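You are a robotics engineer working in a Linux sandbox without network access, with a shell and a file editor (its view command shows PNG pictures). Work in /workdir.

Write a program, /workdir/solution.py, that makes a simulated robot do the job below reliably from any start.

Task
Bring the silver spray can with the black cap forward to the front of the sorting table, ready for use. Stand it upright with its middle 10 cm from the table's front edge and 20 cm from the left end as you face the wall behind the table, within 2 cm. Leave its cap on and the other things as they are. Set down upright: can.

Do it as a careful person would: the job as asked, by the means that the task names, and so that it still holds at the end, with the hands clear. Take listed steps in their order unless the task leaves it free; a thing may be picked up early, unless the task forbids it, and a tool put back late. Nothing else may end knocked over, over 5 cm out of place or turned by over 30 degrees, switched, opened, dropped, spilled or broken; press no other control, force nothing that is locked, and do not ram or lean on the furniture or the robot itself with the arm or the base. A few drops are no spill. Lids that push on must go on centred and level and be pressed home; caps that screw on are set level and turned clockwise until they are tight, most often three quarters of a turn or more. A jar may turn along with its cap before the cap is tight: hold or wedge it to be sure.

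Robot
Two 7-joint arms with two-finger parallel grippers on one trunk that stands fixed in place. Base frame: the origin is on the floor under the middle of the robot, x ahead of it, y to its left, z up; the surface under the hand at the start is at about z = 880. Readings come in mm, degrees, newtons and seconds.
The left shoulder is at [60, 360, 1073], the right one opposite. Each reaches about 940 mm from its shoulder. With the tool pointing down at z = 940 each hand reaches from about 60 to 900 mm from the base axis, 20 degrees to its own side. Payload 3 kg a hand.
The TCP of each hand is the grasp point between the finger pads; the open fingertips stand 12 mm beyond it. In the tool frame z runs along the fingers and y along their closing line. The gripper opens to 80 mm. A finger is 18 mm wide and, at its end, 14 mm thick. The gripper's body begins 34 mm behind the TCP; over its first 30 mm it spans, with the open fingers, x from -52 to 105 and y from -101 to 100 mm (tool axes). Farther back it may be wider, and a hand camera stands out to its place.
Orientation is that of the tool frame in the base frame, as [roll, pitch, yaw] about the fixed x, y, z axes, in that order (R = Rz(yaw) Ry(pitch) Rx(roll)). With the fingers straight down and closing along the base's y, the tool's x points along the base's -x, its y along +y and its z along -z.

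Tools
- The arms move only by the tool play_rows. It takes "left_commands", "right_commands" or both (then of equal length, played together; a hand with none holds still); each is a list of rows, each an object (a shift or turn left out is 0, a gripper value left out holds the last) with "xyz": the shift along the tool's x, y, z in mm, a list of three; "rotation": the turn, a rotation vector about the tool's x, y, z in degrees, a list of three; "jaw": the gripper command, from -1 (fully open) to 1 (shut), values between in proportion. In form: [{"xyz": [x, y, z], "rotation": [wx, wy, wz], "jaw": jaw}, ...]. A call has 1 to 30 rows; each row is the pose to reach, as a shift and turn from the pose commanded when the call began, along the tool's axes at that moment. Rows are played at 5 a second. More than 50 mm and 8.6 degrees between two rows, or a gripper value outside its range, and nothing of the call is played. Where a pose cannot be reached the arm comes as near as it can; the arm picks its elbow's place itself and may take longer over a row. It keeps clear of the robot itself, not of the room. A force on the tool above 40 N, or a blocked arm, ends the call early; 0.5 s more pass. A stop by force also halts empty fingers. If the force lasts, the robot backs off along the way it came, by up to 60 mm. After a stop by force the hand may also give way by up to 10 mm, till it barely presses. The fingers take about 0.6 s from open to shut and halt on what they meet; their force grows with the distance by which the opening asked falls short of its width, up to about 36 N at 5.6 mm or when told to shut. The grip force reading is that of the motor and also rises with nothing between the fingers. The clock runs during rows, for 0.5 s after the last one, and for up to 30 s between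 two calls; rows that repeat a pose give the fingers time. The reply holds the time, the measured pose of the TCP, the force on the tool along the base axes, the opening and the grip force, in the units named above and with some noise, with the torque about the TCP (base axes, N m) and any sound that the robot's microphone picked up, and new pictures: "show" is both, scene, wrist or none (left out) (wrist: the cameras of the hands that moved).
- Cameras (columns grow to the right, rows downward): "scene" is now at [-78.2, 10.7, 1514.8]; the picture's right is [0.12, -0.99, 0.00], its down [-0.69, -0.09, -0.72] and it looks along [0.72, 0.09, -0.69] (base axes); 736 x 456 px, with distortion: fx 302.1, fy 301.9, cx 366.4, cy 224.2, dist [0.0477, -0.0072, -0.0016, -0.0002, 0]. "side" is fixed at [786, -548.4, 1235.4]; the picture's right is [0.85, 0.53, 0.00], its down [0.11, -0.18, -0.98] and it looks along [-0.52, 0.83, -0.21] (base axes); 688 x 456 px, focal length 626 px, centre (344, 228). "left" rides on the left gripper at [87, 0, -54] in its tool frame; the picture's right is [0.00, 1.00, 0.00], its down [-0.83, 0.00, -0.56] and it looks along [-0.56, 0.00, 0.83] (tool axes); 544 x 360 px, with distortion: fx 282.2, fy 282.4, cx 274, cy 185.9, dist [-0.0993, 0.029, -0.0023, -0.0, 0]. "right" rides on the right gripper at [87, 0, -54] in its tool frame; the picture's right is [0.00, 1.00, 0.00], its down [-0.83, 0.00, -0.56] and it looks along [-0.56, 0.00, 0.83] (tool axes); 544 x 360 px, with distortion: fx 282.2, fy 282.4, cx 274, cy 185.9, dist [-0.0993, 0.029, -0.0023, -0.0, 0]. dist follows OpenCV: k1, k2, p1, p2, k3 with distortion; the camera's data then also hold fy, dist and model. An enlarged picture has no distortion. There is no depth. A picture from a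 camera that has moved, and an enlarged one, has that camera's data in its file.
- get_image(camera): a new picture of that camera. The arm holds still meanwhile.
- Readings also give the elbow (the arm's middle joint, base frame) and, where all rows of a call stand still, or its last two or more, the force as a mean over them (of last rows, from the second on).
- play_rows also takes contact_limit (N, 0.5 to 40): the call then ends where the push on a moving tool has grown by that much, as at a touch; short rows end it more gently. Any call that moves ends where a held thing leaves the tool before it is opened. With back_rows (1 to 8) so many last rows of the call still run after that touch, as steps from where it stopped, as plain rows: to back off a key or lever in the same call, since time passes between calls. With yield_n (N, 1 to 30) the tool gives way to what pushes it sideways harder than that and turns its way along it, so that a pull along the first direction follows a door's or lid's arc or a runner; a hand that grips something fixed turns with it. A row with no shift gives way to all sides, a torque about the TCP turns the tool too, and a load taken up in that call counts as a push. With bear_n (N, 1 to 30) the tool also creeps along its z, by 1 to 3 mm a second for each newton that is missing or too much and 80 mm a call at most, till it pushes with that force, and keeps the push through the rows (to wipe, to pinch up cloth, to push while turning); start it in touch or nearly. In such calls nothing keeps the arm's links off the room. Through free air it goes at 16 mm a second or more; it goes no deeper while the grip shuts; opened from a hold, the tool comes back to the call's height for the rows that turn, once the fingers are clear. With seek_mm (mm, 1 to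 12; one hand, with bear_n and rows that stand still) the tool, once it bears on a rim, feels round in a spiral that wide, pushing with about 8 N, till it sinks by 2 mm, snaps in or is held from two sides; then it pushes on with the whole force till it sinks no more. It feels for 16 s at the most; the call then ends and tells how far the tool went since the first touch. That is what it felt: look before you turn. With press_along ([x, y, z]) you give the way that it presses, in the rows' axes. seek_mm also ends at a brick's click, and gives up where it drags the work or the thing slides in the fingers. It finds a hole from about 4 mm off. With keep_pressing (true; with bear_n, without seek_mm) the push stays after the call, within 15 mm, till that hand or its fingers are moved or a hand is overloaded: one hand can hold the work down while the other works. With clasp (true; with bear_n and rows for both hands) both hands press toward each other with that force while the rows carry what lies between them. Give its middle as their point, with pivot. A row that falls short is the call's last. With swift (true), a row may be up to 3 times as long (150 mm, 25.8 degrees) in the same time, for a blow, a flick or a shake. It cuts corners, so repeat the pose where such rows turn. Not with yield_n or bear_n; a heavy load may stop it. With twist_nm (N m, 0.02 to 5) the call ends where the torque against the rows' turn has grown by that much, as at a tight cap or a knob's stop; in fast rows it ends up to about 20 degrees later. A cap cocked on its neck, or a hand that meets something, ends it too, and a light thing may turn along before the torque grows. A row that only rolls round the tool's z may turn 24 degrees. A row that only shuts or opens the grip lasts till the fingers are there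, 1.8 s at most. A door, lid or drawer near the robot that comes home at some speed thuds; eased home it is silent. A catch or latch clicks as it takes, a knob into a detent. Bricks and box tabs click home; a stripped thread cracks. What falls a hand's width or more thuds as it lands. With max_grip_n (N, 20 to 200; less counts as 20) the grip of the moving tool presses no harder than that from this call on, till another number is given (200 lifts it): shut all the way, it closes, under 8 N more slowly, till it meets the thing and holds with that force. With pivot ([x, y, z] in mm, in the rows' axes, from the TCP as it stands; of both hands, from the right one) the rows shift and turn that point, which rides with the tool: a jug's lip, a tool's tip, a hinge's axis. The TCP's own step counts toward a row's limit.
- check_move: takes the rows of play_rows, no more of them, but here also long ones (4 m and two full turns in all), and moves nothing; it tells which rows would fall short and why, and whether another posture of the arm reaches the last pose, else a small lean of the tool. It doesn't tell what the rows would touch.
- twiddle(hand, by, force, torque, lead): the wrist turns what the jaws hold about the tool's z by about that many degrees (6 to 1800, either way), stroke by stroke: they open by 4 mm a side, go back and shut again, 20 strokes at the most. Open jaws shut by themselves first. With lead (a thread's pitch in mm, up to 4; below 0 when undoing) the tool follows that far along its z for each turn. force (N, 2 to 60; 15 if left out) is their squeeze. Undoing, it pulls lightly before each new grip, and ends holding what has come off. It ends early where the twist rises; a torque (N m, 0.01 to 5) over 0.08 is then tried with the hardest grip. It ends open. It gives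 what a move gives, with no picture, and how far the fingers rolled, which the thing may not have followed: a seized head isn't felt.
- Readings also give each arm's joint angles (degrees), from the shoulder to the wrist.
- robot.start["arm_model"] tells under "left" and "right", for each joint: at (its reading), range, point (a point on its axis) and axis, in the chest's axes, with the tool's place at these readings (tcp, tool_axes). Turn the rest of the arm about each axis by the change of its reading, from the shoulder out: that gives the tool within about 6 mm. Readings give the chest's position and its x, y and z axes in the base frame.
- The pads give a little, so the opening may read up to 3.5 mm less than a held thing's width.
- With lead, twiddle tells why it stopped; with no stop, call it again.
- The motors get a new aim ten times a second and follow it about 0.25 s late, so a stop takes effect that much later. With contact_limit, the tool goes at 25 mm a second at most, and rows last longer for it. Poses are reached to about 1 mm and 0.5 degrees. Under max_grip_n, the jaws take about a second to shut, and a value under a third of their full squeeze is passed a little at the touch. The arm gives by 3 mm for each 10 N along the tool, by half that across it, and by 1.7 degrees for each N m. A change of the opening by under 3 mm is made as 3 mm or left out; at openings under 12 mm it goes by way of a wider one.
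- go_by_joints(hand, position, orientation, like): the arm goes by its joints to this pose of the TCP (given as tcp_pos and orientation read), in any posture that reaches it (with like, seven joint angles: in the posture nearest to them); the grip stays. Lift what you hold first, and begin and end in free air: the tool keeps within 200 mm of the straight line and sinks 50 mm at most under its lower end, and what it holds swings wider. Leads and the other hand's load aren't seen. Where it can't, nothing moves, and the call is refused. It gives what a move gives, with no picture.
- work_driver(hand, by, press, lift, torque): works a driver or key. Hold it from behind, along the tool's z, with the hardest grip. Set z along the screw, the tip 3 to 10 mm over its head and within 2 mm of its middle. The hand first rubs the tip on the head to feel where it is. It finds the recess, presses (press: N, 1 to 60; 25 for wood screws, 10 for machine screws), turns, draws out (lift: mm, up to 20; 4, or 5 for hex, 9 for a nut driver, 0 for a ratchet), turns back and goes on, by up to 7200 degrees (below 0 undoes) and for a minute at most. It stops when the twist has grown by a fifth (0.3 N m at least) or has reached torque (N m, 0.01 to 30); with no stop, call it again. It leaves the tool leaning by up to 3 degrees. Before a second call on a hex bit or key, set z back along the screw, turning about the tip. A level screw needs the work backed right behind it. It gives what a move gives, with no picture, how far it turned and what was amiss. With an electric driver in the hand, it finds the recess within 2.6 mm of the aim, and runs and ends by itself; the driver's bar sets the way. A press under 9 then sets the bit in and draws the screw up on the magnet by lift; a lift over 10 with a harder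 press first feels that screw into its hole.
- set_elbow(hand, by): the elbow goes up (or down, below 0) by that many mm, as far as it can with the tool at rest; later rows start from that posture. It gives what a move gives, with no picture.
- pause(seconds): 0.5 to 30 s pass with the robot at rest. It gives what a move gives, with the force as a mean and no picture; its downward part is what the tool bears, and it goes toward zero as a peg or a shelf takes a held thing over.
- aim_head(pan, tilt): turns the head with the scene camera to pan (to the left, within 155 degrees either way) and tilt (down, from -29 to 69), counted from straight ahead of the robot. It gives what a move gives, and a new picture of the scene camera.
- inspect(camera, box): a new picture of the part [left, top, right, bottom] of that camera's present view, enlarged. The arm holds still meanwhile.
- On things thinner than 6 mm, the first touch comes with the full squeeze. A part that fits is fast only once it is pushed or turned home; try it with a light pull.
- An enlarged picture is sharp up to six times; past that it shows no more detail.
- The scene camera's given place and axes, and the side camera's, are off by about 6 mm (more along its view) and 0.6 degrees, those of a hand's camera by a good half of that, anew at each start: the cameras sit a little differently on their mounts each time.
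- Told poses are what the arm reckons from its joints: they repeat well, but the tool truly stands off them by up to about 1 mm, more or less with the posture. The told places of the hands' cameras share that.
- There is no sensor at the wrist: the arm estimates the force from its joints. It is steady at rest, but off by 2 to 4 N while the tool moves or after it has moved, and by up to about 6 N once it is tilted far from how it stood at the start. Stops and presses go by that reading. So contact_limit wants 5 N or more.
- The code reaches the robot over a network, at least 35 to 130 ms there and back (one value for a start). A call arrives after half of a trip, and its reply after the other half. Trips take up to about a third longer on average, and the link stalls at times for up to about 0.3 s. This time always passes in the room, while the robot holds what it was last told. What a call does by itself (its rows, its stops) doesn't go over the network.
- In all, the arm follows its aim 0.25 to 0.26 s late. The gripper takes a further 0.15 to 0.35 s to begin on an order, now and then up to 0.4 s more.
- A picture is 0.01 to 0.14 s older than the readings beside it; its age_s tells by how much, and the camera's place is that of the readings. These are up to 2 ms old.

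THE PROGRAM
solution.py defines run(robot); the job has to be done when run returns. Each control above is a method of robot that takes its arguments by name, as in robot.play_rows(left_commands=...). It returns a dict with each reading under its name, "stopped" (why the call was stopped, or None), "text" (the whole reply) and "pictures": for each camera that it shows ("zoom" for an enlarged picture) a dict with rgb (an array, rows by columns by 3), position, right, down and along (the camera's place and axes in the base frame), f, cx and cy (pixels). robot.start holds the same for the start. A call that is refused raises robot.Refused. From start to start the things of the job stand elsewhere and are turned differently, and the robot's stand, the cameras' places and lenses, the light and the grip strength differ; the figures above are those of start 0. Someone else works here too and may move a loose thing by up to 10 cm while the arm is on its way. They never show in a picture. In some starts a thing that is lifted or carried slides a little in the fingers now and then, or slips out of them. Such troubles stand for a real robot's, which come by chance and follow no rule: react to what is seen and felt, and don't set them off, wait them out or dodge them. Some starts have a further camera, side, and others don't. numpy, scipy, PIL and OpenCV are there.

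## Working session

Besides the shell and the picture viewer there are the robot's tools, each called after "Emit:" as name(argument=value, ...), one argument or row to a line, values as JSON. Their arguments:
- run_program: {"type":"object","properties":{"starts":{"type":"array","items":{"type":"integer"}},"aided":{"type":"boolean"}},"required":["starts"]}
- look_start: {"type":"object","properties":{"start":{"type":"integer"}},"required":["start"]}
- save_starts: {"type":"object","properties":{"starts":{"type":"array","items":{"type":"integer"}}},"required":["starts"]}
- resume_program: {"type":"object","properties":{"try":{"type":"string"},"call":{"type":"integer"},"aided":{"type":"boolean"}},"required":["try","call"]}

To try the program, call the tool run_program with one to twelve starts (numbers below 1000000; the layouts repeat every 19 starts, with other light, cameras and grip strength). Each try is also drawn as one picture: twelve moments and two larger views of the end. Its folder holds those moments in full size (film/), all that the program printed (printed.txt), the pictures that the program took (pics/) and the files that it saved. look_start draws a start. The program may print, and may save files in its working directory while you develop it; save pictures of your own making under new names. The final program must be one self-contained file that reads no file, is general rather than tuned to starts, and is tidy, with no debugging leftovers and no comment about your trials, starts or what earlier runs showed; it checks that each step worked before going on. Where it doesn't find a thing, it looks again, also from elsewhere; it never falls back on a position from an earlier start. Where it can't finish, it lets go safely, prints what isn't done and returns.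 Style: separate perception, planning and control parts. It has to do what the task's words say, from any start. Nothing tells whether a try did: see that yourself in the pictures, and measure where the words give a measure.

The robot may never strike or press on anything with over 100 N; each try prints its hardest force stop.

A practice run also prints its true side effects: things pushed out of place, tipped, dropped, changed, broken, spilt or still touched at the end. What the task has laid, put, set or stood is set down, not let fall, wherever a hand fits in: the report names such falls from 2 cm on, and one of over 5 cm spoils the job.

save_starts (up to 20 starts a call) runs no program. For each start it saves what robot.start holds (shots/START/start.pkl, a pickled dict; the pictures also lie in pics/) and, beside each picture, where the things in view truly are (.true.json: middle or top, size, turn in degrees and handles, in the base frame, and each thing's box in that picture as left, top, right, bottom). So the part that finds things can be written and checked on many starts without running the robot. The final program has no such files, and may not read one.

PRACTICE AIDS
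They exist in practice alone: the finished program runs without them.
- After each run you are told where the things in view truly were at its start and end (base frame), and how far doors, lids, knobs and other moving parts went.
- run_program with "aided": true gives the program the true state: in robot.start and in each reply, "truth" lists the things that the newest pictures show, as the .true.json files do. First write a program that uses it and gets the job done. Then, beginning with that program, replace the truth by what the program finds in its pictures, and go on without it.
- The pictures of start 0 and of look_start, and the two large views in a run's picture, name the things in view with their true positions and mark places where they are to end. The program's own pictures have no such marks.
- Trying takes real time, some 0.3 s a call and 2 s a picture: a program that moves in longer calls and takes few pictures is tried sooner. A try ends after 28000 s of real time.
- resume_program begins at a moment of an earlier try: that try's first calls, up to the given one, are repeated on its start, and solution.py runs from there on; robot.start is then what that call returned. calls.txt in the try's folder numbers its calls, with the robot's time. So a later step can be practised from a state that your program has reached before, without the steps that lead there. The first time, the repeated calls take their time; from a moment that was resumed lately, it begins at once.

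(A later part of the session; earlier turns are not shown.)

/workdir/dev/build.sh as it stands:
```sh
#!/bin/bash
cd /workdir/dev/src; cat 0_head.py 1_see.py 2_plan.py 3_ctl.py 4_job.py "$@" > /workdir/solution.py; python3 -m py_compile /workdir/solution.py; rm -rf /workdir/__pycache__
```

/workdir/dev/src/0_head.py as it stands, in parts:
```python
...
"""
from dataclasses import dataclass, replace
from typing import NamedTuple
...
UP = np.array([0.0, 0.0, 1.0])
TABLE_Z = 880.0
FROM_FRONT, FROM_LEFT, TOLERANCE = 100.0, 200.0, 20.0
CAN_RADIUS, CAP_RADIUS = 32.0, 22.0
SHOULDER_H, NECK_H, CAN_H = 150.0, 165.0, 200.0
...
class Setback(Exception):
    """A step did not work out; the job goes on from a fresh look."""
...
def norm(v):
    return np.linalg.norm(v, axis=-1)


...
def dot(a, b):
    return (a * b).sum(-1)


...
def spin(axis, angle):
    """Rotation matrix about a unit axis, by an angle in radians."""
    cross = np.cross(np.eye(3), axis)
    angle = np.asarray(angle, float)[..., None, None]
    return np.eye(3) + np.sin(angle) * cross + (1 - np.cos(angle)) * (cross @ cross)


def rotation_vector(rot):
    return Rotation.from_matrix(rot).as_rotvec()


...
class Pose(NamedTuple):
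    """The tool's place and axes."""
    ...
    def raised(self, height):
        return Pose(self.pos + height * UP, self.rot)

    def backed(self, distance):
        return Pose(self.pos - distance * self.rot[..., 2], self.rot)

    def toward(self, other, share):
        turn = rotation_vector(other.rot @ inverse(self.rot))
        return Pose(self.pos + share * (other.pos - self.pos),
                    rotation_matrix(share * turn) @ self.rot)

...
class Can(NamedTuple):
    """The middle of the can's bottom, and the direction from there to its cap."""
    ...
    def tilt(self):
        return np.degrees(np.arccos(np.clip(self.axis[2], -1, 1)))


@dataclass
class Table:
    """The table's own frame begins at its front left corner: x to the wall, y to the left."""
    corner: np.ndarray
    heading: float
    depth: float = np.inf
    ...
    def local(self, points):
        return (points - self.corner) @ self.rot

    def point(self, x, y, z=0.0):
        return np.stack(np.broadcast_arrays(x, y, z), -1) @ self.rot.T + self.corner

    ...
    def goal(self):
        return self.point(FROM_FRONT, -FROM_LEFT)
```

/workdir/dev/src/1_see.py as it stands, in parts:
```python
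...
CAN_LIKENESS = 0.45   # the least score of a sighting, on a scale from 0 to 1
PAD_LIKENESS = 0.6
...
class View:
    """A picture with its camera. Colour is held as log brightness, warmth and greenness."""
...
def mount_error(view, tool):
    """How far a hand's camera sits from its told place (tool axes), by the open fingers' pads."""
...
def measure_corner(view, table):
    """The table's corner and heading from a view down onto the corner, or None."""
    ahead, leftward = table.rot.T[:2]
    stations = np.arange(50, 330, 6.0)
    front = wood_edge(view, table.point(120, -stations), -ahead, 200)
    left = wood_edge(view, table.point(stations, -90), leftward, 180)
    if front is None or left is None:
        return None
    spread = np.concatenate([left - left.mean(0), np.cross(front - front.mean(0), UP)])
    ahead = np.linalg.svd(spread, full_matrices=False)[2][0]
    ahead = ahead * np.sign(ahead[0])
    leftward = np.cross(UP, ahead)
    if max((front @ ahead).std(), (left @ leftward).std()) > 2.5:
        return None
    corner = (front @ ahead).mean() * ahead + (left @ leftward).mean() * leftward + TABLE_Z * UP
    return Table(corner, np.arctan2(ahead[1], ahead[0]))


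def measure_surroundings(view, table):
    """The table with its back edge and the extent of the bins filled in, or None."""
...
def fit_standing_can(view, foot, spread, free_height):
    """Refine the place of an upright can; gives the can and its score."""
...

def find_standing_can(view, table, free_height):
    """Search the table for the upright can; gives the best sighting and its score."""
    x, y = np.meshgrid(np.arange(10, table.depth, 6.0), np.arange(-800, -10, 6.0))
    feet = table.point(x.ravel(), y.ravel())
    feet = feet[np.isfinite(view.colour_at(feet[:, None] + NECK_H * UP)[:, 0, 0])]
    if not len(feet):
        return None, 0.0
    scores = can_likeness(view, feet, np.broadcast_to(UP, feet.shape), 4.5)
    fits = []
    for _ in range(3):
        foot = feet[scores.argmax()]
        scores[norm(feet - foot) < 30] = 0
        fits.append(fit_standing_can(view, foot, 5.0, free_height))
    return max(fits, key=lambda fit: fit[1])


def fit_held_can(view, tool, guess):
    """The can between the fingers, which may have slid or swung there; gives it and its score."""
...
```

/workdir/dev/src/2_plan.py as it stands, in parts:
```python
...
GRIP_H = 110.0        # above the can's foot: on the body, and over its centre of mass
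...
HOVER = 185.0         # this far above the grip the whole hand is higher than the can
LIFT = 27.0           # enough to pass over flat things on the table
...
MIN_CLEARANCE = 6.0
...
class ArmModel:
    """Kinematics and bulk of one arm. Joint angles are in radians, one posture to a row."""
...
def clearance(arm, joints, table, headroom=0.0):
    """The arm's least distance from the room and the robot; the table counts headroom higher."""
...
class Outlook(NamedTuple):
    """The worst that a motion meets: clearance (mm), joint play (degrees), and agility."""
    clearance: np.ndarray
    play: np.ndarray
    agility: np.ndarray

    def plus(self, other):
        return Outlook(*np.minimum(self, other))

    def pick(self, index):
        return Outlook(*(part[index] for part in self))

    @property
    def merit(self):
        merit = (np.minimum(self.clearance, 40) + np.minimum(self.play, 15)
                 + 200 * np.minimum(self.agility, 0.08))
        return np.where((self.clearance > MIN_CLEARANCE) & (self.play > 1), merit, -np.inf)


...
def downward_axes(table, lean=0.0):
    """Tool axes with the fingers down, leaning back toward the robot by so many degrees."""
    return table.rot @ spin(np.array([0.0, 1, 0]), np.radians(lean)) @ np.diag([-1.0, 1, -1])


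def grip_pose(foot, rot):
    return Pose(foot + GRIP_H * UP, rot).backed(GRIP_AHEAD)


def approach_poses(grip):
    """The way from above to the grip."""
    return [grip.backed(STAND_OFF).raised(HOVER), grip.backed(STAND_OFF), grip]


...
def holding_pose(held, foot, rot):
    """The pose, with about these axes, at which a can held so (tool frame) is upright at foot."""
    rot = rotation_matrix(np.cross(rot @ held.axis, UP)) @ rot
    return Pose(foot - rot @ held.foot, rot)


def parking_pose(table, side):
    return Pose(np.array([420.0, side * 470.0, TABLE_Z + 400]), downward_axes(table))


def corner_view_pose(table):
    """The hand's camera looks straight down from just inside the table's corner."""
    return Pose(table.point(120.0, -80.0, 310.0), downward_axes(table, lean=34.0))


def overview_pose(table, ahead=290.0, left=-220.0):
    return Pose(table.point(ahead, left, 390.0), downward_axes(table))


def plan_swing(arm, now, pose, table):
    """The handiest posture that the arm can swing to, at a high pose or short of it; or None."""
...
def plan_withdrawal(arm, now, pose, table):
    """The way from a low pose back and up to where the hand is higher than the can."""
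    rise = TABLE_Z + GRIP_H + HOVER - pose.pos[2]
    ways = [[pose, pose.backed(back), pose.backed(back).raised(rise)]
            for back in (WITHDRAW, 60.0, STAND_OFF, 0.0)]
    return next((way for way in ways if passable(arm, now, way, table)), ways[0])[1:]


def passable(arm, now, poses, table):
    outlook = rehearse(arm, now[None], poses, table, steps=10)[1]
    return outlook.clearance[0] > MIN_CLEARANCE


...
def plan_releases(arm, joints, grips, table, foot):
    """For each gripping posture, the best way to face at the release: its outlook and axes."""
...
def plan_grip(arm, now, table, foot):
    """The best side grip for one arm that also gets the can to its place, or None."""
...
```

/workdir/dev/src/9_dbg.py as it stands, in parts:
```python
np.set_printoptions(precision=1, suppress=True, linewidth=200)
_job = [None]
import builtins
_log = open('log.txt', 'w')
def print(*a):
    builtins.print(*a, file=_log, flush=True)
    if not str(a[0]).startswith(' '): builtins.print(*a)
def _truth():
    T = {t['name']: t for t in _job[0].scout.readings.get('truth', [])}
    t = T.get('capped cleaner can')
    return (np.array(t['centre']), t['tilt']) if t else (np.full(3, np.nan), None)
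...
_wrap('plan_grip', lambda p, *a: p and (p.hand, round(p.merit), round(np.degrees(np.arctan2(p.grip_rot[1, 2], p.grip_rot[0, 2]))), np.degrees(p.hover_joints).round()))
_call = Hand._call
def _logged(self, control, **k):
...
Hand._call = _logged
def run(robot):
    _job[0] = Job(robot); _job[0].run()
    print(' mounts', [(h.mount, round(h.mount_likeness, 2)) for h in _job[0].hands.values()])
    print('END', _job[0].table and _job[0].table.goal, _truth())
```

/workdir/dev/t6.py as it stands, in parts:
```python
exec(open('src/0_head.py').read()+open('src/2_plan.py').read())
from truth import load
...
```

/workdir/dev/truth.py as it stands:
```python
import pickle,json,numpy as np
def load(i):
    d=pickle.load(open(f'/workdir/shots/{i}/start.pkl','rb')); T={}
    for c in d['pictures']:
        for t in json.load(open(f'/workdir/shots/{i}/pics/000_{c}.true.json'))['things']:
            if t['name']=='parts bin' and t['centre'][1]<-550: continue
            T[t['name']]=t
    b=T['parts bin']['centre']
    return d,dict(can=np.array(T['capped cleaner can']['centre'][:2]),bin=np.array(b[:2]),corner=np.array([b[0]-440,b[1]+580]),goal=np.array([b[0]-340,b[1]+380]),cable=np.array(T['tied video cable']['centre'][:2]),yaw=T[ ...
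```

```bash
cd /workdir/dev; cp -r src src_v1; python3 - <<'E'
def sub(f,a,b):
    s=open(f).read(); assert s.count(a)==1,(f,a,s.count(a)); open(f,'w').write(s.replace(a,b))
f='src/0_head.py'
sub(f,'from dataclasses import','from contextlib import suppress\nfrom dataclasses import')
sub(f,'''    def pick(self, index):
        return Pose(self.pos[index], self.rot[index])
''','''    def pick(self, index):
        return Pose(self.pos[index], self.rot[index])
''')
sub(f,'''    @property
    def middle(self):
        return self.foot + NECK_H / 2 * self.axis

''','')
sub(f,'''        return np.degrees(np.arccos(np.clip(self.axis[2], -1, 1)))
''','''        return np.degrees(np.arccos(np.clip(self.axis[2], -1, 1)))

    def in_tool_frame(self, tool):
        return Can(tool.rot.T @ (self.foot - tool.pos), tool.rot.T @ self.axis)

    def in_base_frame(self, tool):
        return Can(tool.pos + tool.rot @ self.foot, tool.rot @ self.axis)
''')
f='src/1_see.py'
sub(f,'''    return Table(corner, np.arctan2(ahead[1], ahead[0]))
''','''    table = Table(corner, np.arctan2(ahead[1], ahead[0]))
    # From outside the corner, the table's wooden sides would pass for its top.
    inside, outside, _ = table.local(view.pos)
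    return table if inside > 15 and outside < -15 else None
''')
sub(f,'inside, outside, _ = table.local(view.pos)\n    return table if inside > 15 and outside < -15 else None','x, y, _ = table.local(view.pos)\n    return table if x > 15 and y < -15 else None')
sub(f,'def find_standing_can(view, table, free_height):','def find_standing_can(view, table):')
sub(f,'fit_standing_can(view, foot, 5.0, free_height))','fit_standing_can(view, foot, 5.0, free_height=False))')
f='src/2_plan.py'
sub(f,'''def corner_view_pose(table):
    """The hand's camera looks straight down from just inside the table's corner."""
    return Pose(table.point(120.0, -80.0, 310.0), downward_axes(table, lean=34.0))


def overview_pose(table, ahead=290.0, left=-220.0):
    return Pose(table.point(ahead, left, 390.0), downward_axes(table))
''','''def corner_view_poses(table):
    """Poses at which the hand's camera looks straight down from inside the table's corner."""
    return [Pose(table.point(*place), downward_axes(table, lean=34.0))
            for place in ((120.0, -80.0, 310.0), (170.0, -140.0, 340.0), (130.0, -200.0, 380.0))]


def overview_poses(table):
    """Poses at which the hand's camera looks along the table toward the wall."""
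    return [Pose(table.point(x, y, 390.0), downward_axes(table))
            for x, y in ((290.0, -220.0), (100.0, -220.0), (200.0, -80.0), (100.0, -400.0))]
''')
E
cat > src/3_ctl.py <<'E'
# ------------------------------------------------------------------------------------------------
# Control
# ------------------------------------------------------------------------------------------------

FAST, BRISK, CAREFUL, GENTLE, SLOW, CREEP = 35.0, 25.0, 15.0, 9.0, 6.0, 3.5   # mm from row to row
MAX_ROWS = 30
OPEN_GAP, SHUT_GAP = 76.0, 10.0
TOUCH_FORCE = 6.0


def roll_pitch_yaw(rot):
    """In degrees; exact also where the pitch is a right angle, as it is with level fingers."""
    yaw = np.arctan2(rot[1, 0], rot[0, 0])
    rest = spin(UP, -yaw) @ rot
    return np.degrees([np.arctan2(-rest[1, 2], rest[1, 1]),
                       np.arctan2(-rest[2, 0], rest[0, 0]), yaw]).tolist()


def line_rows(source, target, step):
    """Rows along a straight line, with a soft start and end."""
    shift = source.rot.T @ (target.pos - source.pos)
    turn = np.degrees(rotation_vector(source.rot.T @ target.rot))
    count = int(np.ceil(1.3 * max(norm(shift), 5.5 * norm(turn), 1) / step))
    times = np.arange(1, count + 1) / count
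    shares = (times + (1 - np.cos(np.pi * times)) / 2) / 2
    return [{"xyz": (s * shift).tolist(), "rotation": (s * turn).tolist()} for s in shares]


class Link:
    """The robot with its latest readings."""

    def __init__(self, robot):
        self.robot = robot
        self.readings = dict(robot.start)

    def call(self, control, **arguments):
        try:
            reply = getattr(self.robot, control)(**arguments)
        except self.robot.Refused as refusal:
            raise Setback(f"the robot refused {control}: {refusal}") from None
        self.readings.update(reply)
        return reply

    def scene_views(self):
        """Pictures from the head: as it stands, then turned this way and that."""
        yield View(self.call("get_image", camera="scene")["pictures"]["scene"])
        for pan in (20.0, -20.0, 0.0):
            yield View(self.call("aim_head", pan=pan, tilt=45.0)["pictures"]["scene"])


class Hand:
    """One arm with its gripper and camera."""

    def __init__(self, link, name):
        self.link, self.name = link, name
        self.model = ArmModel(link.robot.start, name)
        self.mount, self.mount_likeness = np.zeros(3), PAD_LIKENESS
        self._calibrate(link.robot.start["pictures"].get(name))

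    def _reading(self, name):
        return np.array(self.link.readings[f"{self.name}_{name}"], float)

    @property
    def pose(self):
        rot = Rotation.from_euler("xyz", self._reading("orientation"), degrees=True).as_matrix()
        return Pose(self._reading("tcp_pos"), rot)

    @property
    def joints(self):
        return np.radians(self._reading("joint angles"))

    @property
    def gap(self):
        return float(self._reading("finger_gap"))

    @property
    def holds_can(self):
        return abs(self.gap - (2 * CAN_RADIUS - 1.5)) < 4

    @property
    def is_empty(self):
        return not SHUT_GAP < self.gap < OPEN_GAP

    def _play(self, rows, **options):
        """Play rows; gives the reason for a stop, or None."""
        commands = {f"{self.name}_commands": rows[:MAX_ROWS]}
        return self.link.call("play_rows", **commands, **options)["stopped"]

    def _calibrate(self, picture):
        """Keep the camera's place from the picture that shows the open fingers best."""
        if picture is not None and self.gap > 78 and self.mount_likeness < 0.95:
            error, likeness = mount_error(View(picture), self.pose)
            if likeness > self.mount_likeness:
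                self.mount, self.mount_likeness = error, likeness

    def look(self):
        picture = self.link.call("get_image", camera=self.name)["pictures"][self.name]
        self._calibrate(picture)
        return View(picture, self.pose.rot @ self.mount)

    def glide(self, target, step, within=4.0):
        """Go straight to a pose; a stop on the way or a shortfall is a setback."""
        source = self.pose
        legs = 1 + len(line_rows(source, target, step)) // (MAX_ROWS - 2)
        for leg in range(1, legs + 1):
            stopped = self._play(line_rows(self.pose, source.toward(target, leg / legs), step))
            if stopped:
                raise Setback(stopped)
        if norm(self.pose.pos - target.pos) > within:
            raise Setback(f"the {self.name} hand fell short of its aim")

    def press_to(self, target):
        """Creep toward a pose; tells whether a touch ended the move."""
        return bool(self._play(line_rows(self.pose, target, CREEP), contact_limit=TOUCH_FORCE))

    def swing(self, joints):
        """Go by the joints, in hops short enough to keep to the line that was checked."""
        source = self.joints
        hops = int(np.ceil(abs(joints - source).max() / np.radians(50)))
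        for hop in range(1, hops + 1):
            posture = source + (joints - source) * hop / hops
            pose = self.model.pose(posture[None]).pick(0)
            stopped = self.link.call(
                "go_by_joints", hand=self.name, position=pose.pos.tolist(),
                orientation=roll_pitch_yaw(pose.rot), like=np.degrees(posture).tolist())["stopped"]
            if stopped:
                raise Setback(stopped)

    def shut(self):
        self._play([{"jaw": 1.0}] * 3)

    def open(self):
        if self.gap < OPEN_GAP:
            self._play([{"jaw": -1.0}] * 3)
        if self.gap < OPEN_GAP:
            raise Setback(f"the {self.name} fingers did not open")


E
cat > src/4_job.py <<'E'
# ------------------------------------------------------------------------------------------------
# The job
# ------------------------------------------------------------------------------------------------

ATTEMPTS = 20
GOOD_ENOUGH = 0.4 * TOLERANCE   # the rest is left for errors of measurement
APPROACH_STOPS = (110.0, 75.0, 45.0, 20.0, 0.0)
CARRY_LEG = 40.0
MAX_SLIDE, MAX_TILT = 10.0, 5.0


def first_found(findings, complaint):
    found = next(filter(None, findings), None)
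    if found is None:
        raise Setback(complaint)
    return found


class Job:
    def __init__(self, robot):
        self.link = Link(robot)
        self.hands = {name: Hand(self.link, name) for name in ("left", "right")}
        self.scout = self.hands["left"]
        self.worker = None       # the hand that is at the can
        self.table = None
        self.held = None         # the can in the worker's tool frame
        self.surface = TABLE_Z   # the height at which the can stood when it was taken

    def run(self):
        for _ in range(ATTEMPTS):
            try:
                self.let_go()
                self.table = self.table or self.survey()
                can, measured = self.locate_can()
                miss = norm(can.foot - self.table.goal)
                if measured and miss < GOOD_ENOUGH:
                    with suppress(Setback):
                        self.park(self.worker or self.scout, self.table)
                    print(f"Done: the can stands {miss:.0f} mm from its place, with its cap on.")
                    return
                self.take(can)
                self.carry()
            except Setback as setback:
                print(f"Setback: {setback}.")
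        try:
            self.let_go()
        except Setback as setback:
            print(f"The hand could not be taken clear of the can: {setback}.")
        print("Not done: the can was not seen standing upright at its place.")

    # Looking ------------------------------------------------------------------------------------

    def scout_views(self, poses, table):
        """Pictures from the scout's camera at one pose after the other."""
        self.park(self.hands["right"], table)
        self.worker = None
        for pose in poses:
            self.go_high(self.scout, pose, table)
            yield self.scout.look()

    def survey(self):
        """Find the table with the head, then measure it from close by with a hand's camera."""
        rough = first_found(map(rough_table, self.link.scene_views()), "the table is not in sight")
        views = self.scout_views(corner_view_poses(rough), rough)
        table = first_found((measure_corner(view, rough) for view in views),
                            "the table's corner could not be measured")
        views = self.scout_views(overview_poses(table), table)
        return first_found((measure_surroundings(view, table) for view in views),
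                           "the table's back edge could not be measured")

    def can_views(self):
        """Ever more views of the table, each with whether it is near enough to measure by."""
        yield (self.worker or self.scout).look(), True
        yield next(self.link.scene_views()), False
        for view in self.scout_views(overview_poses(self.table), self.table):
            yield view, True
        self.park(self.scout, self.table)
        for view in self.link.scene_views():
            yield view, False

    def locate_can(self):
        for view, near in self.can_views():
            can, likeness = find_standing_can(view, self.table)
            if likeness > CAN_LIKENESS:
                return can, near
        raise Setback("no standing can is in sight")

    def sight_can(self, expected, leeway):
        """Measure the can anew with the worker's camera; it has to be about as expected."""
        can, likeness = fit_standing_can(self.worker.look(), expected.foot, leeway / 2.5,
                                         free_height=True)
        if likeness < CAN_LIKENESS or norm((can.foot - expected.foot)[:2]) > leeway:
            raise Setback("the can is not where it was seen before")
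        return can

    def check_hold(self):
        """Note how the can sits in the fingers now; it must not have slid or swung there."""
        hand = self.worker
        if not hand.holds_can:
            raise Setback("the can is not in the fingers")
        view, tool = hand.look(), hand.pose
        can, likeness = fit_held_can(view, tool, self.held.in_base_frame(tool))
        if likeness < CAN_LIKENESS:
            raise Setback("the can is not seen in the fingers")
        self.held = can.in_tool_frame(tool)
        if dot(tool.pos - can.foot, can.axis) > GRIP_H + MAX_SLIDE or can.tilt > MAX_TILT:
            raise Setback("the can has slid in the fingers")

    # Moving the empty hands ---------------------------------------------------------------------

    def go_high(self, hand, pose, table):
        """Go to a pose that is higher than the can, on a way that is so, too."""
        rise = TABLE_Z + GRIP_H + HOVER - hand.pose.pos[2]
        if rise > 10:
            hand.glide(hand.pose.raised(rise), FAST, within=30)
        joints = plan_swing(hand.model, hand.joints, pose, table)
        if joints is None:
            raise Setback(f"the {hand.name} arm has no clear way")
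        if abs(joints - hand.joints).max() > np.radians(5):
            hand.swing(joints)

    def park(self, hand, table):
        self.go_high(hand, parking_pose(table, hand.model.side), table)

    # Handling the can ---------------------------------------------------------------------------

    def choose_grip(self, can):
        """The better of the two arms' plans; the arm that is at work has a small lead."""
        plans = [plan_grip(hand.model, hand.joints, self.table, can.foot)
                 for hand in self.hands.values()]
        if not any(plans):
            raise Setback("no hand can reach the can's side")
        at_work = (self.worker or self.scout).name
        return max(filter(None, plans), key=lambda plan: plan.merit + 3 * (plan.hand == at_work))

    def take(self, can):
        """Come up to the can from the side, looking again at each step, and grip its body."""
        plan = self.choose_grip(can)
        for hand in self.hands.values():
            if hand.name != plan.hand:
                self.park(hand, self.table)
        hand = self.worker = self.hands[plan.hand]
        hand.swing(plan.hover_joints)

        can = self.sight_can(can, leeway=15.0)
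        _, stand_off, grip = approach_poses(grip_pose(can.foot, plan.grip_rot))
        if not passable(hand.model, hand.joints, [hand.pose, stand_off, grip], self.table):
            raise Setback("the way to the can is not clear")
        hand.glide(stand_off, BRISK)
        for distance in APPROACH_STOPS:
            can = self.sight_can(can, leeway=10.0 if distance > 30 else 5.0)
            hand.glide(grip_pose(can.foot, plan.grip_rot).backed(distance), CAREFUL, within=3)
        can = self.sight_can(can, leeway=5.0)
        self.surface, self.held = can.foot[2], can.in_tool_frame(hand.pose)
        hand.shut()
        self.check_hold()

    def carry(self):
        """Bring the can just over its place, low and upright, checking the hold after each leg."""
        hand = self.worker
        grip = hand.pose
        target = np.append(self.table.goal[:2], self.surface)
        outlook, rots = plan_releases(hand.model, hand.joints[None], grip.pick(None), self.table,
                                      target)
        if outlook.clearance[0] < MIN_CLEARANCE:
            raise Setback("the way to the can's place is not clear")
        first, last = Pose(self.held.in_base_frame(grip).foot, grip.rot), Pose(target, rots[0])
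        turn = norm(rotation_vector(last.rot @ first.rot.T))
        legs = 1 + int(max(norm(last.pos - first.pos), 200 * turn) / CARRY_LEG)
        stages = [first.toward(last, leg / legs).raised(LIFT) for leg in range(legs + 1)]
        for stage in stages + [last.raised(10.0)]:
            hand.glide(holding_pose(self.held, *stage), GENTLE)
            self.check_hold()
        hand.glide(holding_pose(self.held, *last.raised(6.0)), SLOW)

    def set_down(self):
        """Lower the held can, right where it is, till the table bears it."""
        hand = self.worker
        can = self.held.in_base_frame(hand.pose)
        upright = holding_pose(self.held, np.append(can.foot[:2], self.surface + 6), hand.pose.rot)
        if can.tilt > MAX_TILT and passable(hand.model, hand.joints, [hand.pose, upright],
                                            self.table):
            with suppress(Setback):
                hand.glide(upright, SLOW)
        for _ in range(3):
            touched = hand.press_to(hand.pose.raised(-max(self.foot_height(), 0) - 5))
            if hand.is_empty or (touched and self.foot_height() < 3):
                return

    def foot_height(self):
        return self.held.in_base_frame(self.worker.pose).foot[2] - self.surface

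    def let_go(self):
        """Set down what the worker holds, and take the hand back and up."""
        hand = self.worker
        if hand is None:
            return
        if self.held is not None and not hand.is_empty:
            self.set_down()
        self.held = None
        # Fingers that have shut on nothing open only once they are clear of the can.
        if not hand.is_empty:
            hand.open()
        if hand.pose.pos[2] < TABLE_Z + GRIP_H + HOVER - 20:
            back, up = plan_withdrawal(hand.model, hand.joints, hand.pose, self.table)
            hand.glide(back, CAREFUL, within=20)
            hand.glide(up, FAST, within=20)
        hand.open()


def run(robot):
    Job(robot).run()
E
python3 - <<'E'
def sub(f,a,b):
    s=open(f).read(); assert s.count(a)==1,(f,a,s.count(a)); open(f,'w').write(s.replace(a,b))
f='/workdir/dev/src/9_dbg.py'
sub(f,"_job[0].scout.readings.get","_job[0].link.readings.get")
sub(f,"_job = [None]","_job = [None]\nCan.middle = property(lambda c: c.foot + NECK_H / 2 * c.axis)")
s=open(f).read(); i,j=s.index('_call = Hand._call'),s.index('def run(robot)')
open(f,'w').write(s[:i]+'''_call = Link.call
def _logged(self, control, **k):
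    r = _call(self, control, **k)
    if control in ('play_rows', 'go_by_joints'):
        h = _job[0].hands[k.get('hand') or ('left' if 'left_commands' in k else 'right')]
        tb = _job[0].table
        print('     ', r.get('time_s'), h.name[0], 'J' if 'like' in k else 'R', h.pose.pos, np.degrees(h.joints).round(), self.readings[h.name + '_ft_force'], h.gap,
              tb and 'clr %.0f' % clearance(h.model, h.joints[None], tb)[0], r['stopped'] or '', 'off %.0f' % abs(np.degrees(h.joints) - k['like']).max() if 'like' in k else '', r.get('sound', ''))
    return r
Link.call = _logged
'''+s[j:])
E
./build.sh 9_dbg.py; awk 'length>100{print FILENAME": "FNR}' src/[0-4]*.py; python3 -m pyflakes /workdir/solution.py 2>&1 | head
```

```text
python3.13: No module named pyflakes
```

Emit:
run_program(
  starts=[47,101,43,3001,3002,3003,3004,3005,3006,3007,3008,3009],
  aided=true,
)

```text
start 47: the program ran to its end; ended at 65 s after 57 calls; force stops 0; side effects: none; picture: runs/012_start47/film.png
truly, at the start (base frame, mm): capped cleaner can middle [787.0, 104.0, 962.0], turned 132.0 degrees; sorting table top [660.0, -450.0, 880.0], turned 180.0 degrees; tied video cable middle [412.0, -170.0, 889.0], turned -100.0 degrees; can cap middle [787.0, 104.0, 1063.0], turned 132.0 degrees; laptop battery middle [460.0, -450.0, 890.0], turned -75.0 degrees; parts bin middle [780.0, -330.0, 950.0], turned -90.0 degrees
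truly, at the end (base frame, mm): capped cleaner can middle [435.0, 48.0, 962.0], turned 144.0 degrees; sorting table top [660.0, -450.0, 880.0], turned 180.0 degrees; laptop battery middle [460.0, -450.0, 890.0], turned -75.0 degrees
Done: the can stands 2 mm from its place, with its cap on.
END [436.9  48.6 880. ] (array([435.,  48., 962.]), 0)

start 101: the program ran to its end; ended at 200 s after 169 calls; force stops 0; side effects: none; picture: runs/012_start101/film.png
truly, at the start (base frame, mm): capped cleaner can middle [927.0, -21.0, 962.0], turned -168.0 degrees; tied video cable middle [470.0, -130.0, 889.0], turned -100.0 degrees; laptop battery middle [460.0, -500.0, 890.0], turned -75.0 degrees; can cap middle [927.0, -21.0, 1063.0], turned -168.0 degrees; parts bin middle [780.0, -380.0, 950.0], turned -90.0 degrees
truly, at the end (base frame, mm): capped cleaner can middle [440.0, 1.0, 962.0], turned 160.0 degrees; laptop battery middle [460.0, -500.0, 890.0], turned -75.0 degrees
Setback: the can has slid in the fingers.
Setback: the can has slid in the fingers.
Setback: the can has slid in the fingers.
Setback: the can has slid in the fingers.
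Done: the can stands 1 mm from its place, with its cap on.
END [440.4  -2.  880. ] (array([440.,   1., 962.]), 0)

start 43: the program ran to its end; ended at 86 s after 71 calls; force stops 0; side effects: none; picture: runs/012_start43/film.png
truly, at the start (base frame, mm): capped cleaner can middle [550.0, 73.0, 962.0], turned -20.0 degrees; sorting table top [660.0, -500.0, 880.0], turned -180.0 degrees; can cap middle [550.0, 73.0, 1063.0], turned -20.0 degrees; parts bin middle [780.0, -380.0, 950.0], turned -90.0 degrees; tied video cable middle [408.0, -220.0, 889.0], turned -100.0 degrees; laptop battery middle [460.0, -500.0, 890.0], turned -75.0 degrees
truly, at the end (base frame, mm): capped cleaner can middle [436.0, -2.0, 962.0], turned -20.0 degrees; sorting table top [660.0, -500.0, 880.0], turned -180.0 degrees; laptop battery middle [460.0, -500.0, 890.0], turned -75.0 degrees
Setback: the can has slid in the fingers.
Done: the can stands 1 mm from its place, with its cap on.
END [436.5  -2.3 880. ] (array([436.,  -2., 962.]), 0)

start 3001: the program ran to its end; ended at 67 s after 57 calls; force stops 0; side effects: none; picture: runs/012_start3001/film.png
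truly, at the start (base frame, mm): capped cleaner can middle [755.0, -212.0, 962.0], turned 94.0 degrees; can cap middle [755.0, -212.0, 1063.0], turned 94.0 degrees; tied video cable middle [470.0, -181.0, 889.0], turned -100.0 degrees; laptop battery middle [460.0, -550.0, 890.0], turned -75.0 degrees; parts bin middle [780.0, -430.0, 950.0], turned -90.0 degrees
truly, at the end (base frame, mm): capped cleaner can middle [441.0, -51.0, 962.0], turned 82.0 degrees; laptop battery middle [460.0, -550.0, 890.0], turned -75.0 degrees
Done: the can stands 2 mm from its place, with its cap on.
END [440.1 -53.3 880. ] (array([441., -51., 962.]), 0)

start 3002: the program ran to its end; ended at 54 s after 45 calls; force stops 0; side effects: none; picture: runs/012_start3002/film.png
truly, at the start (base frame, mm): capped cleaner can middle [520.0, 29.0, 962.0], turned -82.0 degrees; can cap middle [520.0, 29.0, 1063.0], turned -82.0 degrees; tied video cable middle [470.0, -253.0, 889.0], turned -100.0 degrees; parts bin middle [780.0, -380.0, 950.0], turned -90.0 degrees
truly, at the end (base frame, mm): capped cleaner can middle [439.0, -4.0, 962.0], turned -82.0 degrees; laptop battery middle [460.0, -500.0, 890.0], turned -75.0 degrees; tied video cable middle [470.0, -253.0, 889.0], turned -100.0 degrees
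Done: the can stands 4 mm from its place, with its cap on.
END [436.7  -3.1 880. ] (array([439.,  -4., 962.]), 0)

start 3003: the program ran to its end; ended at 63 s after 52 calls; force stops 0; side effects: none; picture: runs/012_start3003/film.png
truly, at the start (base frame, mm): capped cleaner can middle [651.0, 23.0, 962.0], turned -1.0 degrees; sorting table top [610.0, -550.0, 880.0], turned 180.0 degrees; can cap middle [651.0, 23.0, 1063.0], turned -1.0 degrees; parts bin middle [730.0, -430.0, 950.0], turned -90.0 degrees; tied video cable middle [452.0, -270.0, 889.0], turned -100.0 degrees; laptop battery middle [410.0, -550.0, 890.0], turned -75.0 degrees
truly, at the end (base frame, mm): capped cleaner can middle [390.0, -50.0, 962.0], turned -1.0 degrees; laptop battery middle [410.0, -550.0, 890.0], turned -75.0 degrees; tied video cable middle [452.0, -270.0, 889.0], turned -100.0 degrees
Done: the can stands 1 mm from its place, with its cap on.
END [389.6 -49.9 880. ] (array([390., -50., 962.]), 0)

start 3004: the program ran to its end; ended at 96 s after 86 calls; force stops 0; side effects: none; picture: runs/012_start3004/film.png
truly, at the start (base frame, mm): capped cleaner can middle [799.0, -159.0, 962.0], turned -113.0 degrees; sorting table top [560.0, -500.0, 880.0], turned -180.0 degrees; parts bin middle [680.0, -380.0, 950.0], turned -90.0 degrees; can cap middle [799.0, -159.0, 1063.0], turned -113.0 degrees; tied video cable middle [370.0, -298.0, 889.0], turned -100.0 degrees; laptop battery middle [360.0, -500.0, 890.0], turned -75.0 degrees
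truly, at the end (base frame, mm): capped cleaner can middle [340.0, -5.0, 962.0], turned 173.0 degrees; laptop battery middle [360.0, -500.0, 890.0], turned -75.0 degrees; tied video cable middle [370.0, -298.0, 889.0], turned -100.0 degrees
Setback: the can has slid in the fingers.
Setback: the can has slid in the fingers.
Done: the can stands 4 mm from its place, with its cap on.
END [341.1  -1.2 880. ] (array([340.,  -5., 962.]), 0)

start 3005: the program ran to its end; ended at 56 s after 45 calls; force stops 0; side effects: none; picture: runs/012_start3005/film.png
truly, at the start (base frame, mm): capped cleaner can middle [451.0, -18.0, 962.0], turned -148.0 degrees; sorting table top [610.0, -550.0, 880.0], turned 180.0 degrees; can cap middle [451.0, -18.0, 1063.0], turned -148.0 degrees; parts bin middle [730.0, -430.0, 950.0], turned -90.0 degrees; tied video cable middle [420.0, -179.0, 889.0], turned -100.0 degrees; laptop battery middle [410.0, -550.0, 890.0], turned -75.0 degrees
truly, at the end (base frame, mm): capped cleaner can middle [393.0, -51.0, 962.0], turned -163.0 degrees; laptop battery middle [410.0, -550.0, 890.0], turned -75.0 degrees
Done: the can stands 2 mm from its place, with its cap on.
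END [391.8 -51.3 880. ] (array([393., -51., 962.]), 0)

start 3006: the program ran to its end; ended at 70 s after 59 calls; force stops 0; side effects: none; picture: runs/012_start3006/film.png
truly, at the start (base frame, mm): capped cleaner can middle [815.0, 74.0, 962.0], turned -18.0 degrees; sorting table top [610.0, -500.0, 880.0], turned 180.0 degrees; can cap middle [815.0, 74.0, 1063.0], turned -18.0 degrees; parts bin middle [730.0, -380.0, 950.0], turned -90.0 degrees; tied video cable middle [420.0, -260.0, 889.0], turned -100.0 degrees
truly, at the end (base frame, mm): capped cleaner can middle [388.0, 1.0, 962.0], turned -18.0 degrees; laptop battery middle [410.0, -500.0, 890.0], turned -75.0 degrees; tied video cable middle [420.0, -260.0, 889.0], turned -100.0 degrees
Done: the can stands 3 mm from its place, with its cap on.
END [387.8  -1.8 880. ] (array([388.,   1., 962.]), 0)

start 3007: the program ran to its end; ended at 54 s after 46 calls; force stops 0; side effects: none; picture: runs/012_start3007/film.png
truly, at the start (base frame, mm): capped cleaner can middle [550.0, 73.0, 962.0], turned -20.0 degrees; sorting table top [660.0, -500.0, 880.0], turned 180.0 degrees; can cap middle [550.0, 73.0, 1063.0], turned -20.0 degrees; parts bin middle [780.0, -380.0, 950.0], turned -90.0 degrees; tied video cable middle [408.0, -220.0, 889.0], turned -100.0 degrees; laptop battery middle [460.0, -500.0, 890.0], turned -75.0 degrees
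truly, at the end (base frame, mm): capped cleaner can middle [439.0, -1.0, 962.0], turned -20.0 degrees; sorting table top [660.0, -500.0, 880.0], turned 180.0 degrees; laptop battery middle [460.0, -500.0, 890.0], turned -75.0 degrees
Done: the can stands 1 mm from its place, with its cap on.
END [440.   -2.1 880. ] (array([439.,  -1., 962.]), 0)

start 3008: the program ran to its end; ended at 152 s after 135 calls; force stops 0; side effects: none; picture: runs/012_start3008/film.png
truly, at the start (base frame, mm): capped cleaner can middle [927.0, -21.0, 962.0], turned -168.0 degrees; tied video cable middle [470.0, -130.0, 889.0], turned -100.0 degrees; laptop battery middle [460.0, -500.0, 890.0], turned -75.0 degrees; parts bin middle [780.0, -380.0, 950.0], turned -90.0 degrees
truly, at the end (base frame, mm): capped cleaner can middle [441.0, -2.0, 962.0], turned -172.0 degrees; laptop battery middle [460.0, -500.0, 890.0], turned -75.0 degrees
Setback: the can has slid in the fingers.
Setback: the can has slid in the fingers.
Setback: the can has slid in the fingers.
Done: the can stands 4 mm from its place, with its cap on.
END [439.   -2.3 880. ] (array([441.,  -2., 962.]), 0)

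start 3009: the program ran to its end; ended at 82 s after 67 calls; force stops 0; side effects: none; picture: runs/012_start3009/film.png
truly, at the start (base frame, mm): capped cleaner can middle [490.0, 38.0, 962.0], turned 135.0 degrees; sorting table top [610.0, -550.0, 880.0], turned 180.0 degrees; can cap middle [490.0, 38.0, 1063.0], turned 135.0 degrees; tied video cable middle [420.0, -240.0, 889.0], turned -100.0 degrees; parts bin middle [730.0, -430.0, 950.0], turned -90.0 degrees
truly, at the end (base frame, mm): capped cleaner can middle [394.0, -49.0, 962.0], turned 132.0 degrees; sorting table top [610.0, -550.0, 880.0], turned 180.0 degrees; laptop battery middle [410.0, -550.0, 890.0], turned -75.0 degrees
Setback: the can has slid in the fingers.
Setback: the can has slid in the fingers.
Done: the can stands 8 mm from its place, with its cap on.
END [390.2 -51.2 880. ] (array([394., -49., 962.]), 0)
```

```bash
cd /workdir/dev; python3 summ.py 012; cat > src/9_fake.py <<'E'


def _failing(name, which, result):
    f = globals()[name]; n = [0]
    def g(*a, **k):
        n[0] += 1
        r = f(*a, **k)
        if n[0] in which:
            print('  FAKE', name, n[0]); return result(r)
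        return r
    globals()[name] = g
_failing('rough_table', (1, 2), lambda r: None)
_failing('measure_corner', (1, 2), lambda r: None)
_failing('measure_surroundings', (1, 2, 3), lambda r: None)
_failing('find_standing_can', range(1, 9), lambda r: (None, 0.0))
_failing('find_standing_can', (9,), lambda r: (Can(r[0].foot + (-60, 70, 0), UP), r[1]) if r[0] else r)
_failing('fit_held_can', (4,), lambda r: (r[0], 0.0))
_n = [0]
def _sight2(self, expected, leeway, f=Job.sight_can):
    _n[0] += 1
    if _n[0] in (5, 12): raise Setback('FAKE moved')
    return f(self, expected, leeway)
Job.sight_can = _sight2
E
./build.sh 9_dbg.py 9_fake.py
```

```text
    43 L5  corner[-5. -3.] 0.43 d635 b277 -433 moved[0. 0.] minS 0.72 clr 52 off 8 tilt 2 slides 1 END[-4. -2.] 
    47 L9  corner[-5. -2.] 0.45 d634 b277 -435 moved[ 0. -1.] minS 0.72 clr 50 off 4 tilt 1 slides 0 END[-5. -2.] 
   101 L6  corner[-2. -3.] 0.81 d638 b277 -437 moved[0. 0.] minS 0.55 clr 29 off 9 tilt 1 slides 4 END[0. 1.] 
  3001 L18 corner[-2. -4.] 0.68 d636 b275 -437 moved[0. 0.] minS 0.68 clr 45 off 6 tilt 1 slides 0 END[ 1. -1.] 
  3002 L0  corner[-4. -3.] 0.08 d638 b279 -431 moved[0. 0.] minS 0.68 clr 53 off 4 tilt 1 slides 0 END[-1. -4.] 
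  3003 L1  corner[-3. -1.] 0.77 d638 b277 -437 moved[0. 0.] minS 0.71 clr 50 off 3 tilt 1 slides 0 END[0. 0.] 
  3004 L2  corner[-1. -2.] 0.72 d639 b277 -435 moved[0. 0.] minS 0.67 clr 29 off 6 tilt 3 slides 2 END[ 0. -5.] 
  3005 L3  corner[-1. -3.] 0.72 d639 b277 -435 moved[0. 0.] minS 0.67 falseS 0.34 clr 52 off 10 tilt 1 slides 0 END[ 3. -1.] 
  3006 L4  corner[-4. -3.] 0.44 d636 b279 -433 moved[0. 0.] minS 0.65 clr 52 off 6 tilt 1 slides 0 END[-2.  1.] 
  3007 L5  corner[-2. -3.] 0.64 d638 b277 -435 moved[ 0. -1.] minS 0.70 clr 52 off 4 tilt 0 slides 0 END[-1. -1.] 
  3008 L6  corner[-4. -4.] 0.73 d635 b277 -435 moved[0. 0.] minS 0.62 clr 27 off 4 tilt 1 slides 3 END[ 1. -2.] 
  3009 L7  corner[-2. -2.] 0.55 d641 b277 -433 moved[0. 0.] minS 0.69 clr 52 off 2 tilt 2 slides 2 END[4. 1.] 
```

Emit:
run_program(
  starts=[2,6,9,14,17,18],
  aided=true,
)

```text
start 2: the program ran to its end; ended at 211 s after 175 calls; force stops 0; side effects: none; picture: runs/013_start2/film.png
truly, at the start (base frame, mm): capped cleaner can middle [799.0, -159.0, 962.0], turned -113.0 degrees; sorting table top [560.0, -500.0, 880.0], turned -180.0 degrees; parts bin middle [680.0, -380.0, 950.0], turned -90.0 degrees; tied video cable middle [370.0, -298.0, 889.0], turned -100.0 degrees; can cap middle [799.0, -159.0, 1063.0], turned -113.0 degrees; laptop battery middle [360.0, -500.0, 890.0], turned -75.0 degrees; parts bin middle [680.0, -710.0, 950.0], turned -90.0 degrees
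truly, at the end (base frame, mm): capped cleaner can middle [342.0, -3.0, 962.0], turned -110.0 degrees; sorting table top [560.0, -500.0, 880.0], turned -180.0 degrees; laptop battery middle [360.0, -500.0, 890.0], turned -75.0 degrees; tied video cable middle [370.0, -298.0, 889.0], turned -100.0 degrees
Setback: the can is not where it was seen before.
Setback: FAKE moved.
Setback: FAKE moved.
Setback: the can is not seen in the fingers.
Setback: the can has slid in the fingers.
Done: the can stands 2 mm from its place, with its cap on.
END [341.6  -2.4 880. ] (array([342.,  -3., 962.]), 0)

start 6: the program ran to its end; ended at 240 s after 197 calls; force stops 0; side effects: none; picture: runs/013_start6/film.png
truly, at the start (base frame, mm): capped cleaner can middle [927.0, -21.0, 962.0], turned -168.0 degrees; tied video cable middle [470.0, -130.0, 889.0], turned -100.0 degrees; parts bin middle [780.0, -380.0, 950.0], turned -90.0 degrees; laptop battery middle [460.0, -500.0, 890.0], turned -75.0 degrees; can cap middle [927.0, -21.0, 1063.0], turned -168.0 degrees
truly, at the end (base frame, mm): capped cleaner can middle [441.0, -2.0, 962.0], turned -173.0 degrees; laptop battery middle [460.0, -500.0, 890.0], turned -75.0 degrees
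Setback: the can is not where it was seen before.
Setback: FAKE moved.
Setback: FAKE moved.
Setback: the can has slid in the fingers.
Setback: the can is not seen in the fingers.
Setback: the can has slid in the fingers.
Done: the can stands 2 mm from its place, with its cap on.
END [439.2  -1.3 880. ] (array([441.,  -2., 962.]), 0)

start 9: the program ran to its end; ended at 167 s after 133 calls; force stops 0; side effects: none; picture: runs/013_start9/film.png
truly, at the start (base frame, mm): capped cleaner can middle [787.0, 104.0, 962.0], turned 132.0 degrees; sorting table top [660.0, -450.0, 880.0], turned 180.0 degrees; parts bin middle [780.0, -330.0, 950.0], turned -90.0 degrees; can cap middle [787.0, 104.0, 1063.0], turned 132.0 degrees; tied video cable middle [412.0, -170.0, 889.0], turned -100.0 degrees; laptop battery middle [460.0, -450.0, 890.0], turned -75.0 degrees
truly, at the end (base frame, mm): capped cleaner can middle [439.0, 47.0, 962.0], turned 151.0 degrees; laptop battery middle [460.0, -450.0, 890.0], turned -75.0 degrees
Setback: the can is not where it was seen before.
Setback: FAKE moved.
Setback: FAKE moved.
Setback: the can is not seen in the fingers.
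Done: the can stands 1 mm from its place, with its cap on.
END [441.8  49.9 880. ] (array([439.,  47., 962.]), 0)

start 14: the program ran to its end; ended at 222 s after 174 calls; force stops 0; side effects: none; picture: runs/013_start14/film.png
truly, at the start (base frame, mm): capped cleaner can middle [463.0, 117.0, 962.0], turned -115.0 degrees; can cap middle [463.0, 117.0, 1063.0], turned -115.0 degrees; parts bin middle [680.0, -380.0, 950.0], turned -90.0 degrees; tied video cable middle [315.0, -220.0, 889.0], turned -100.0 degrees
truly, at the end (base frame, mm): capped cleaner can middle [336.0, -4.0, 962.0], turned -136.0 degrees; laptop battery middle [360.0, -500.0, 890.0], turned -75.0 degrees
Setback: the can is not where it was seen before.
Setback: FAKE moved.
Setback: FAKE moved.
Setback: the can has slid in the fingers.
Setback: the can is not seen in the fingers.
Setback: the can has slid in the fingers.
Done: the can stands 5 mm from its place, with its cap on.
END [335.1  -3.3 880. ] (array([336.,  -4., 962.]), 0)

start 17: the program ran to its end; ended at 165 s after 128 calls; force stops 0; side effects: none; picture: runs/013_start17/film.png
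truly, at the start (base frame, mm): capped cleaner can middle [591.0, -211.0, 962.0], turned -146.0 degrees; can cap middle [591.0, -211.0, 1063.0], turned -146.0 degrees; tied video cable middle [392.0, -270.0, 889.0], turned -100.0 degrees; laptop battery middle [460.0, -550.0, 890.0], turned -75.0 degrees; parts bin middle [780.0, -430.0, 950.0], turned -90.0 degrees
truly, at the end (base frame, mm): capped cleaner can middle [436.0, -51.0, 962.0], turned -141.0 degrees; laptop battery middle [460.0, -550.0, 890.0], turned -75.0 degrees; tied video cable middle [392.0, -270.0, 889.0], turned -100.0 degrees
Setback: the can is not where it was seen before.
Setback: FAKE moved.
Setback: FAKE moved.
Setback: the can is not seen in the fingers.
Done: the can stands 1 mm from its place, with its cap on.
END [437.6 -51.  880. ] (array([436., -51., 962.]), 0)

start 18: the program ran to its end; ended at 201 s after 166 calls; force stops 0; side effects: none; picture: runs/013_start18/film.png
truly, at the start (base frame, mm): capped cleaner can middle [755.0, -212.0, 962.0], turned 93.0 degrees; tied video cable middle [470.0, -181.0, 889.0], turned -100.0 degrees; laptop battery middle [460.0, -550.0, 890.0], turned -75.0 degrees; can cap middle [755.0, -212.0, 1063.0], turned 93.0 degrees; parts bin middle [780.0, -430.0, 950.0], turned -90.0 degrees
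truly, at the end (base frame, mm): capped cleaner can middle [442.0, -49.0, 962.0], turned 96.0 degrees; laptop battery middle [460.0, -550.0, 890.0], turned -75.0 degrees
Setback: the can is not where it was seen before.
Setback: FAKE moved.
Setback: FAKE moved.
Setback: the can is not seen in the fingers.
Setback: the can has slid in the fingers.
Done: the can stands 2 mm from its place, with its cap on.
END [439.6 -49.2 880. ] (array([442., -49., 962.]), 0)
```

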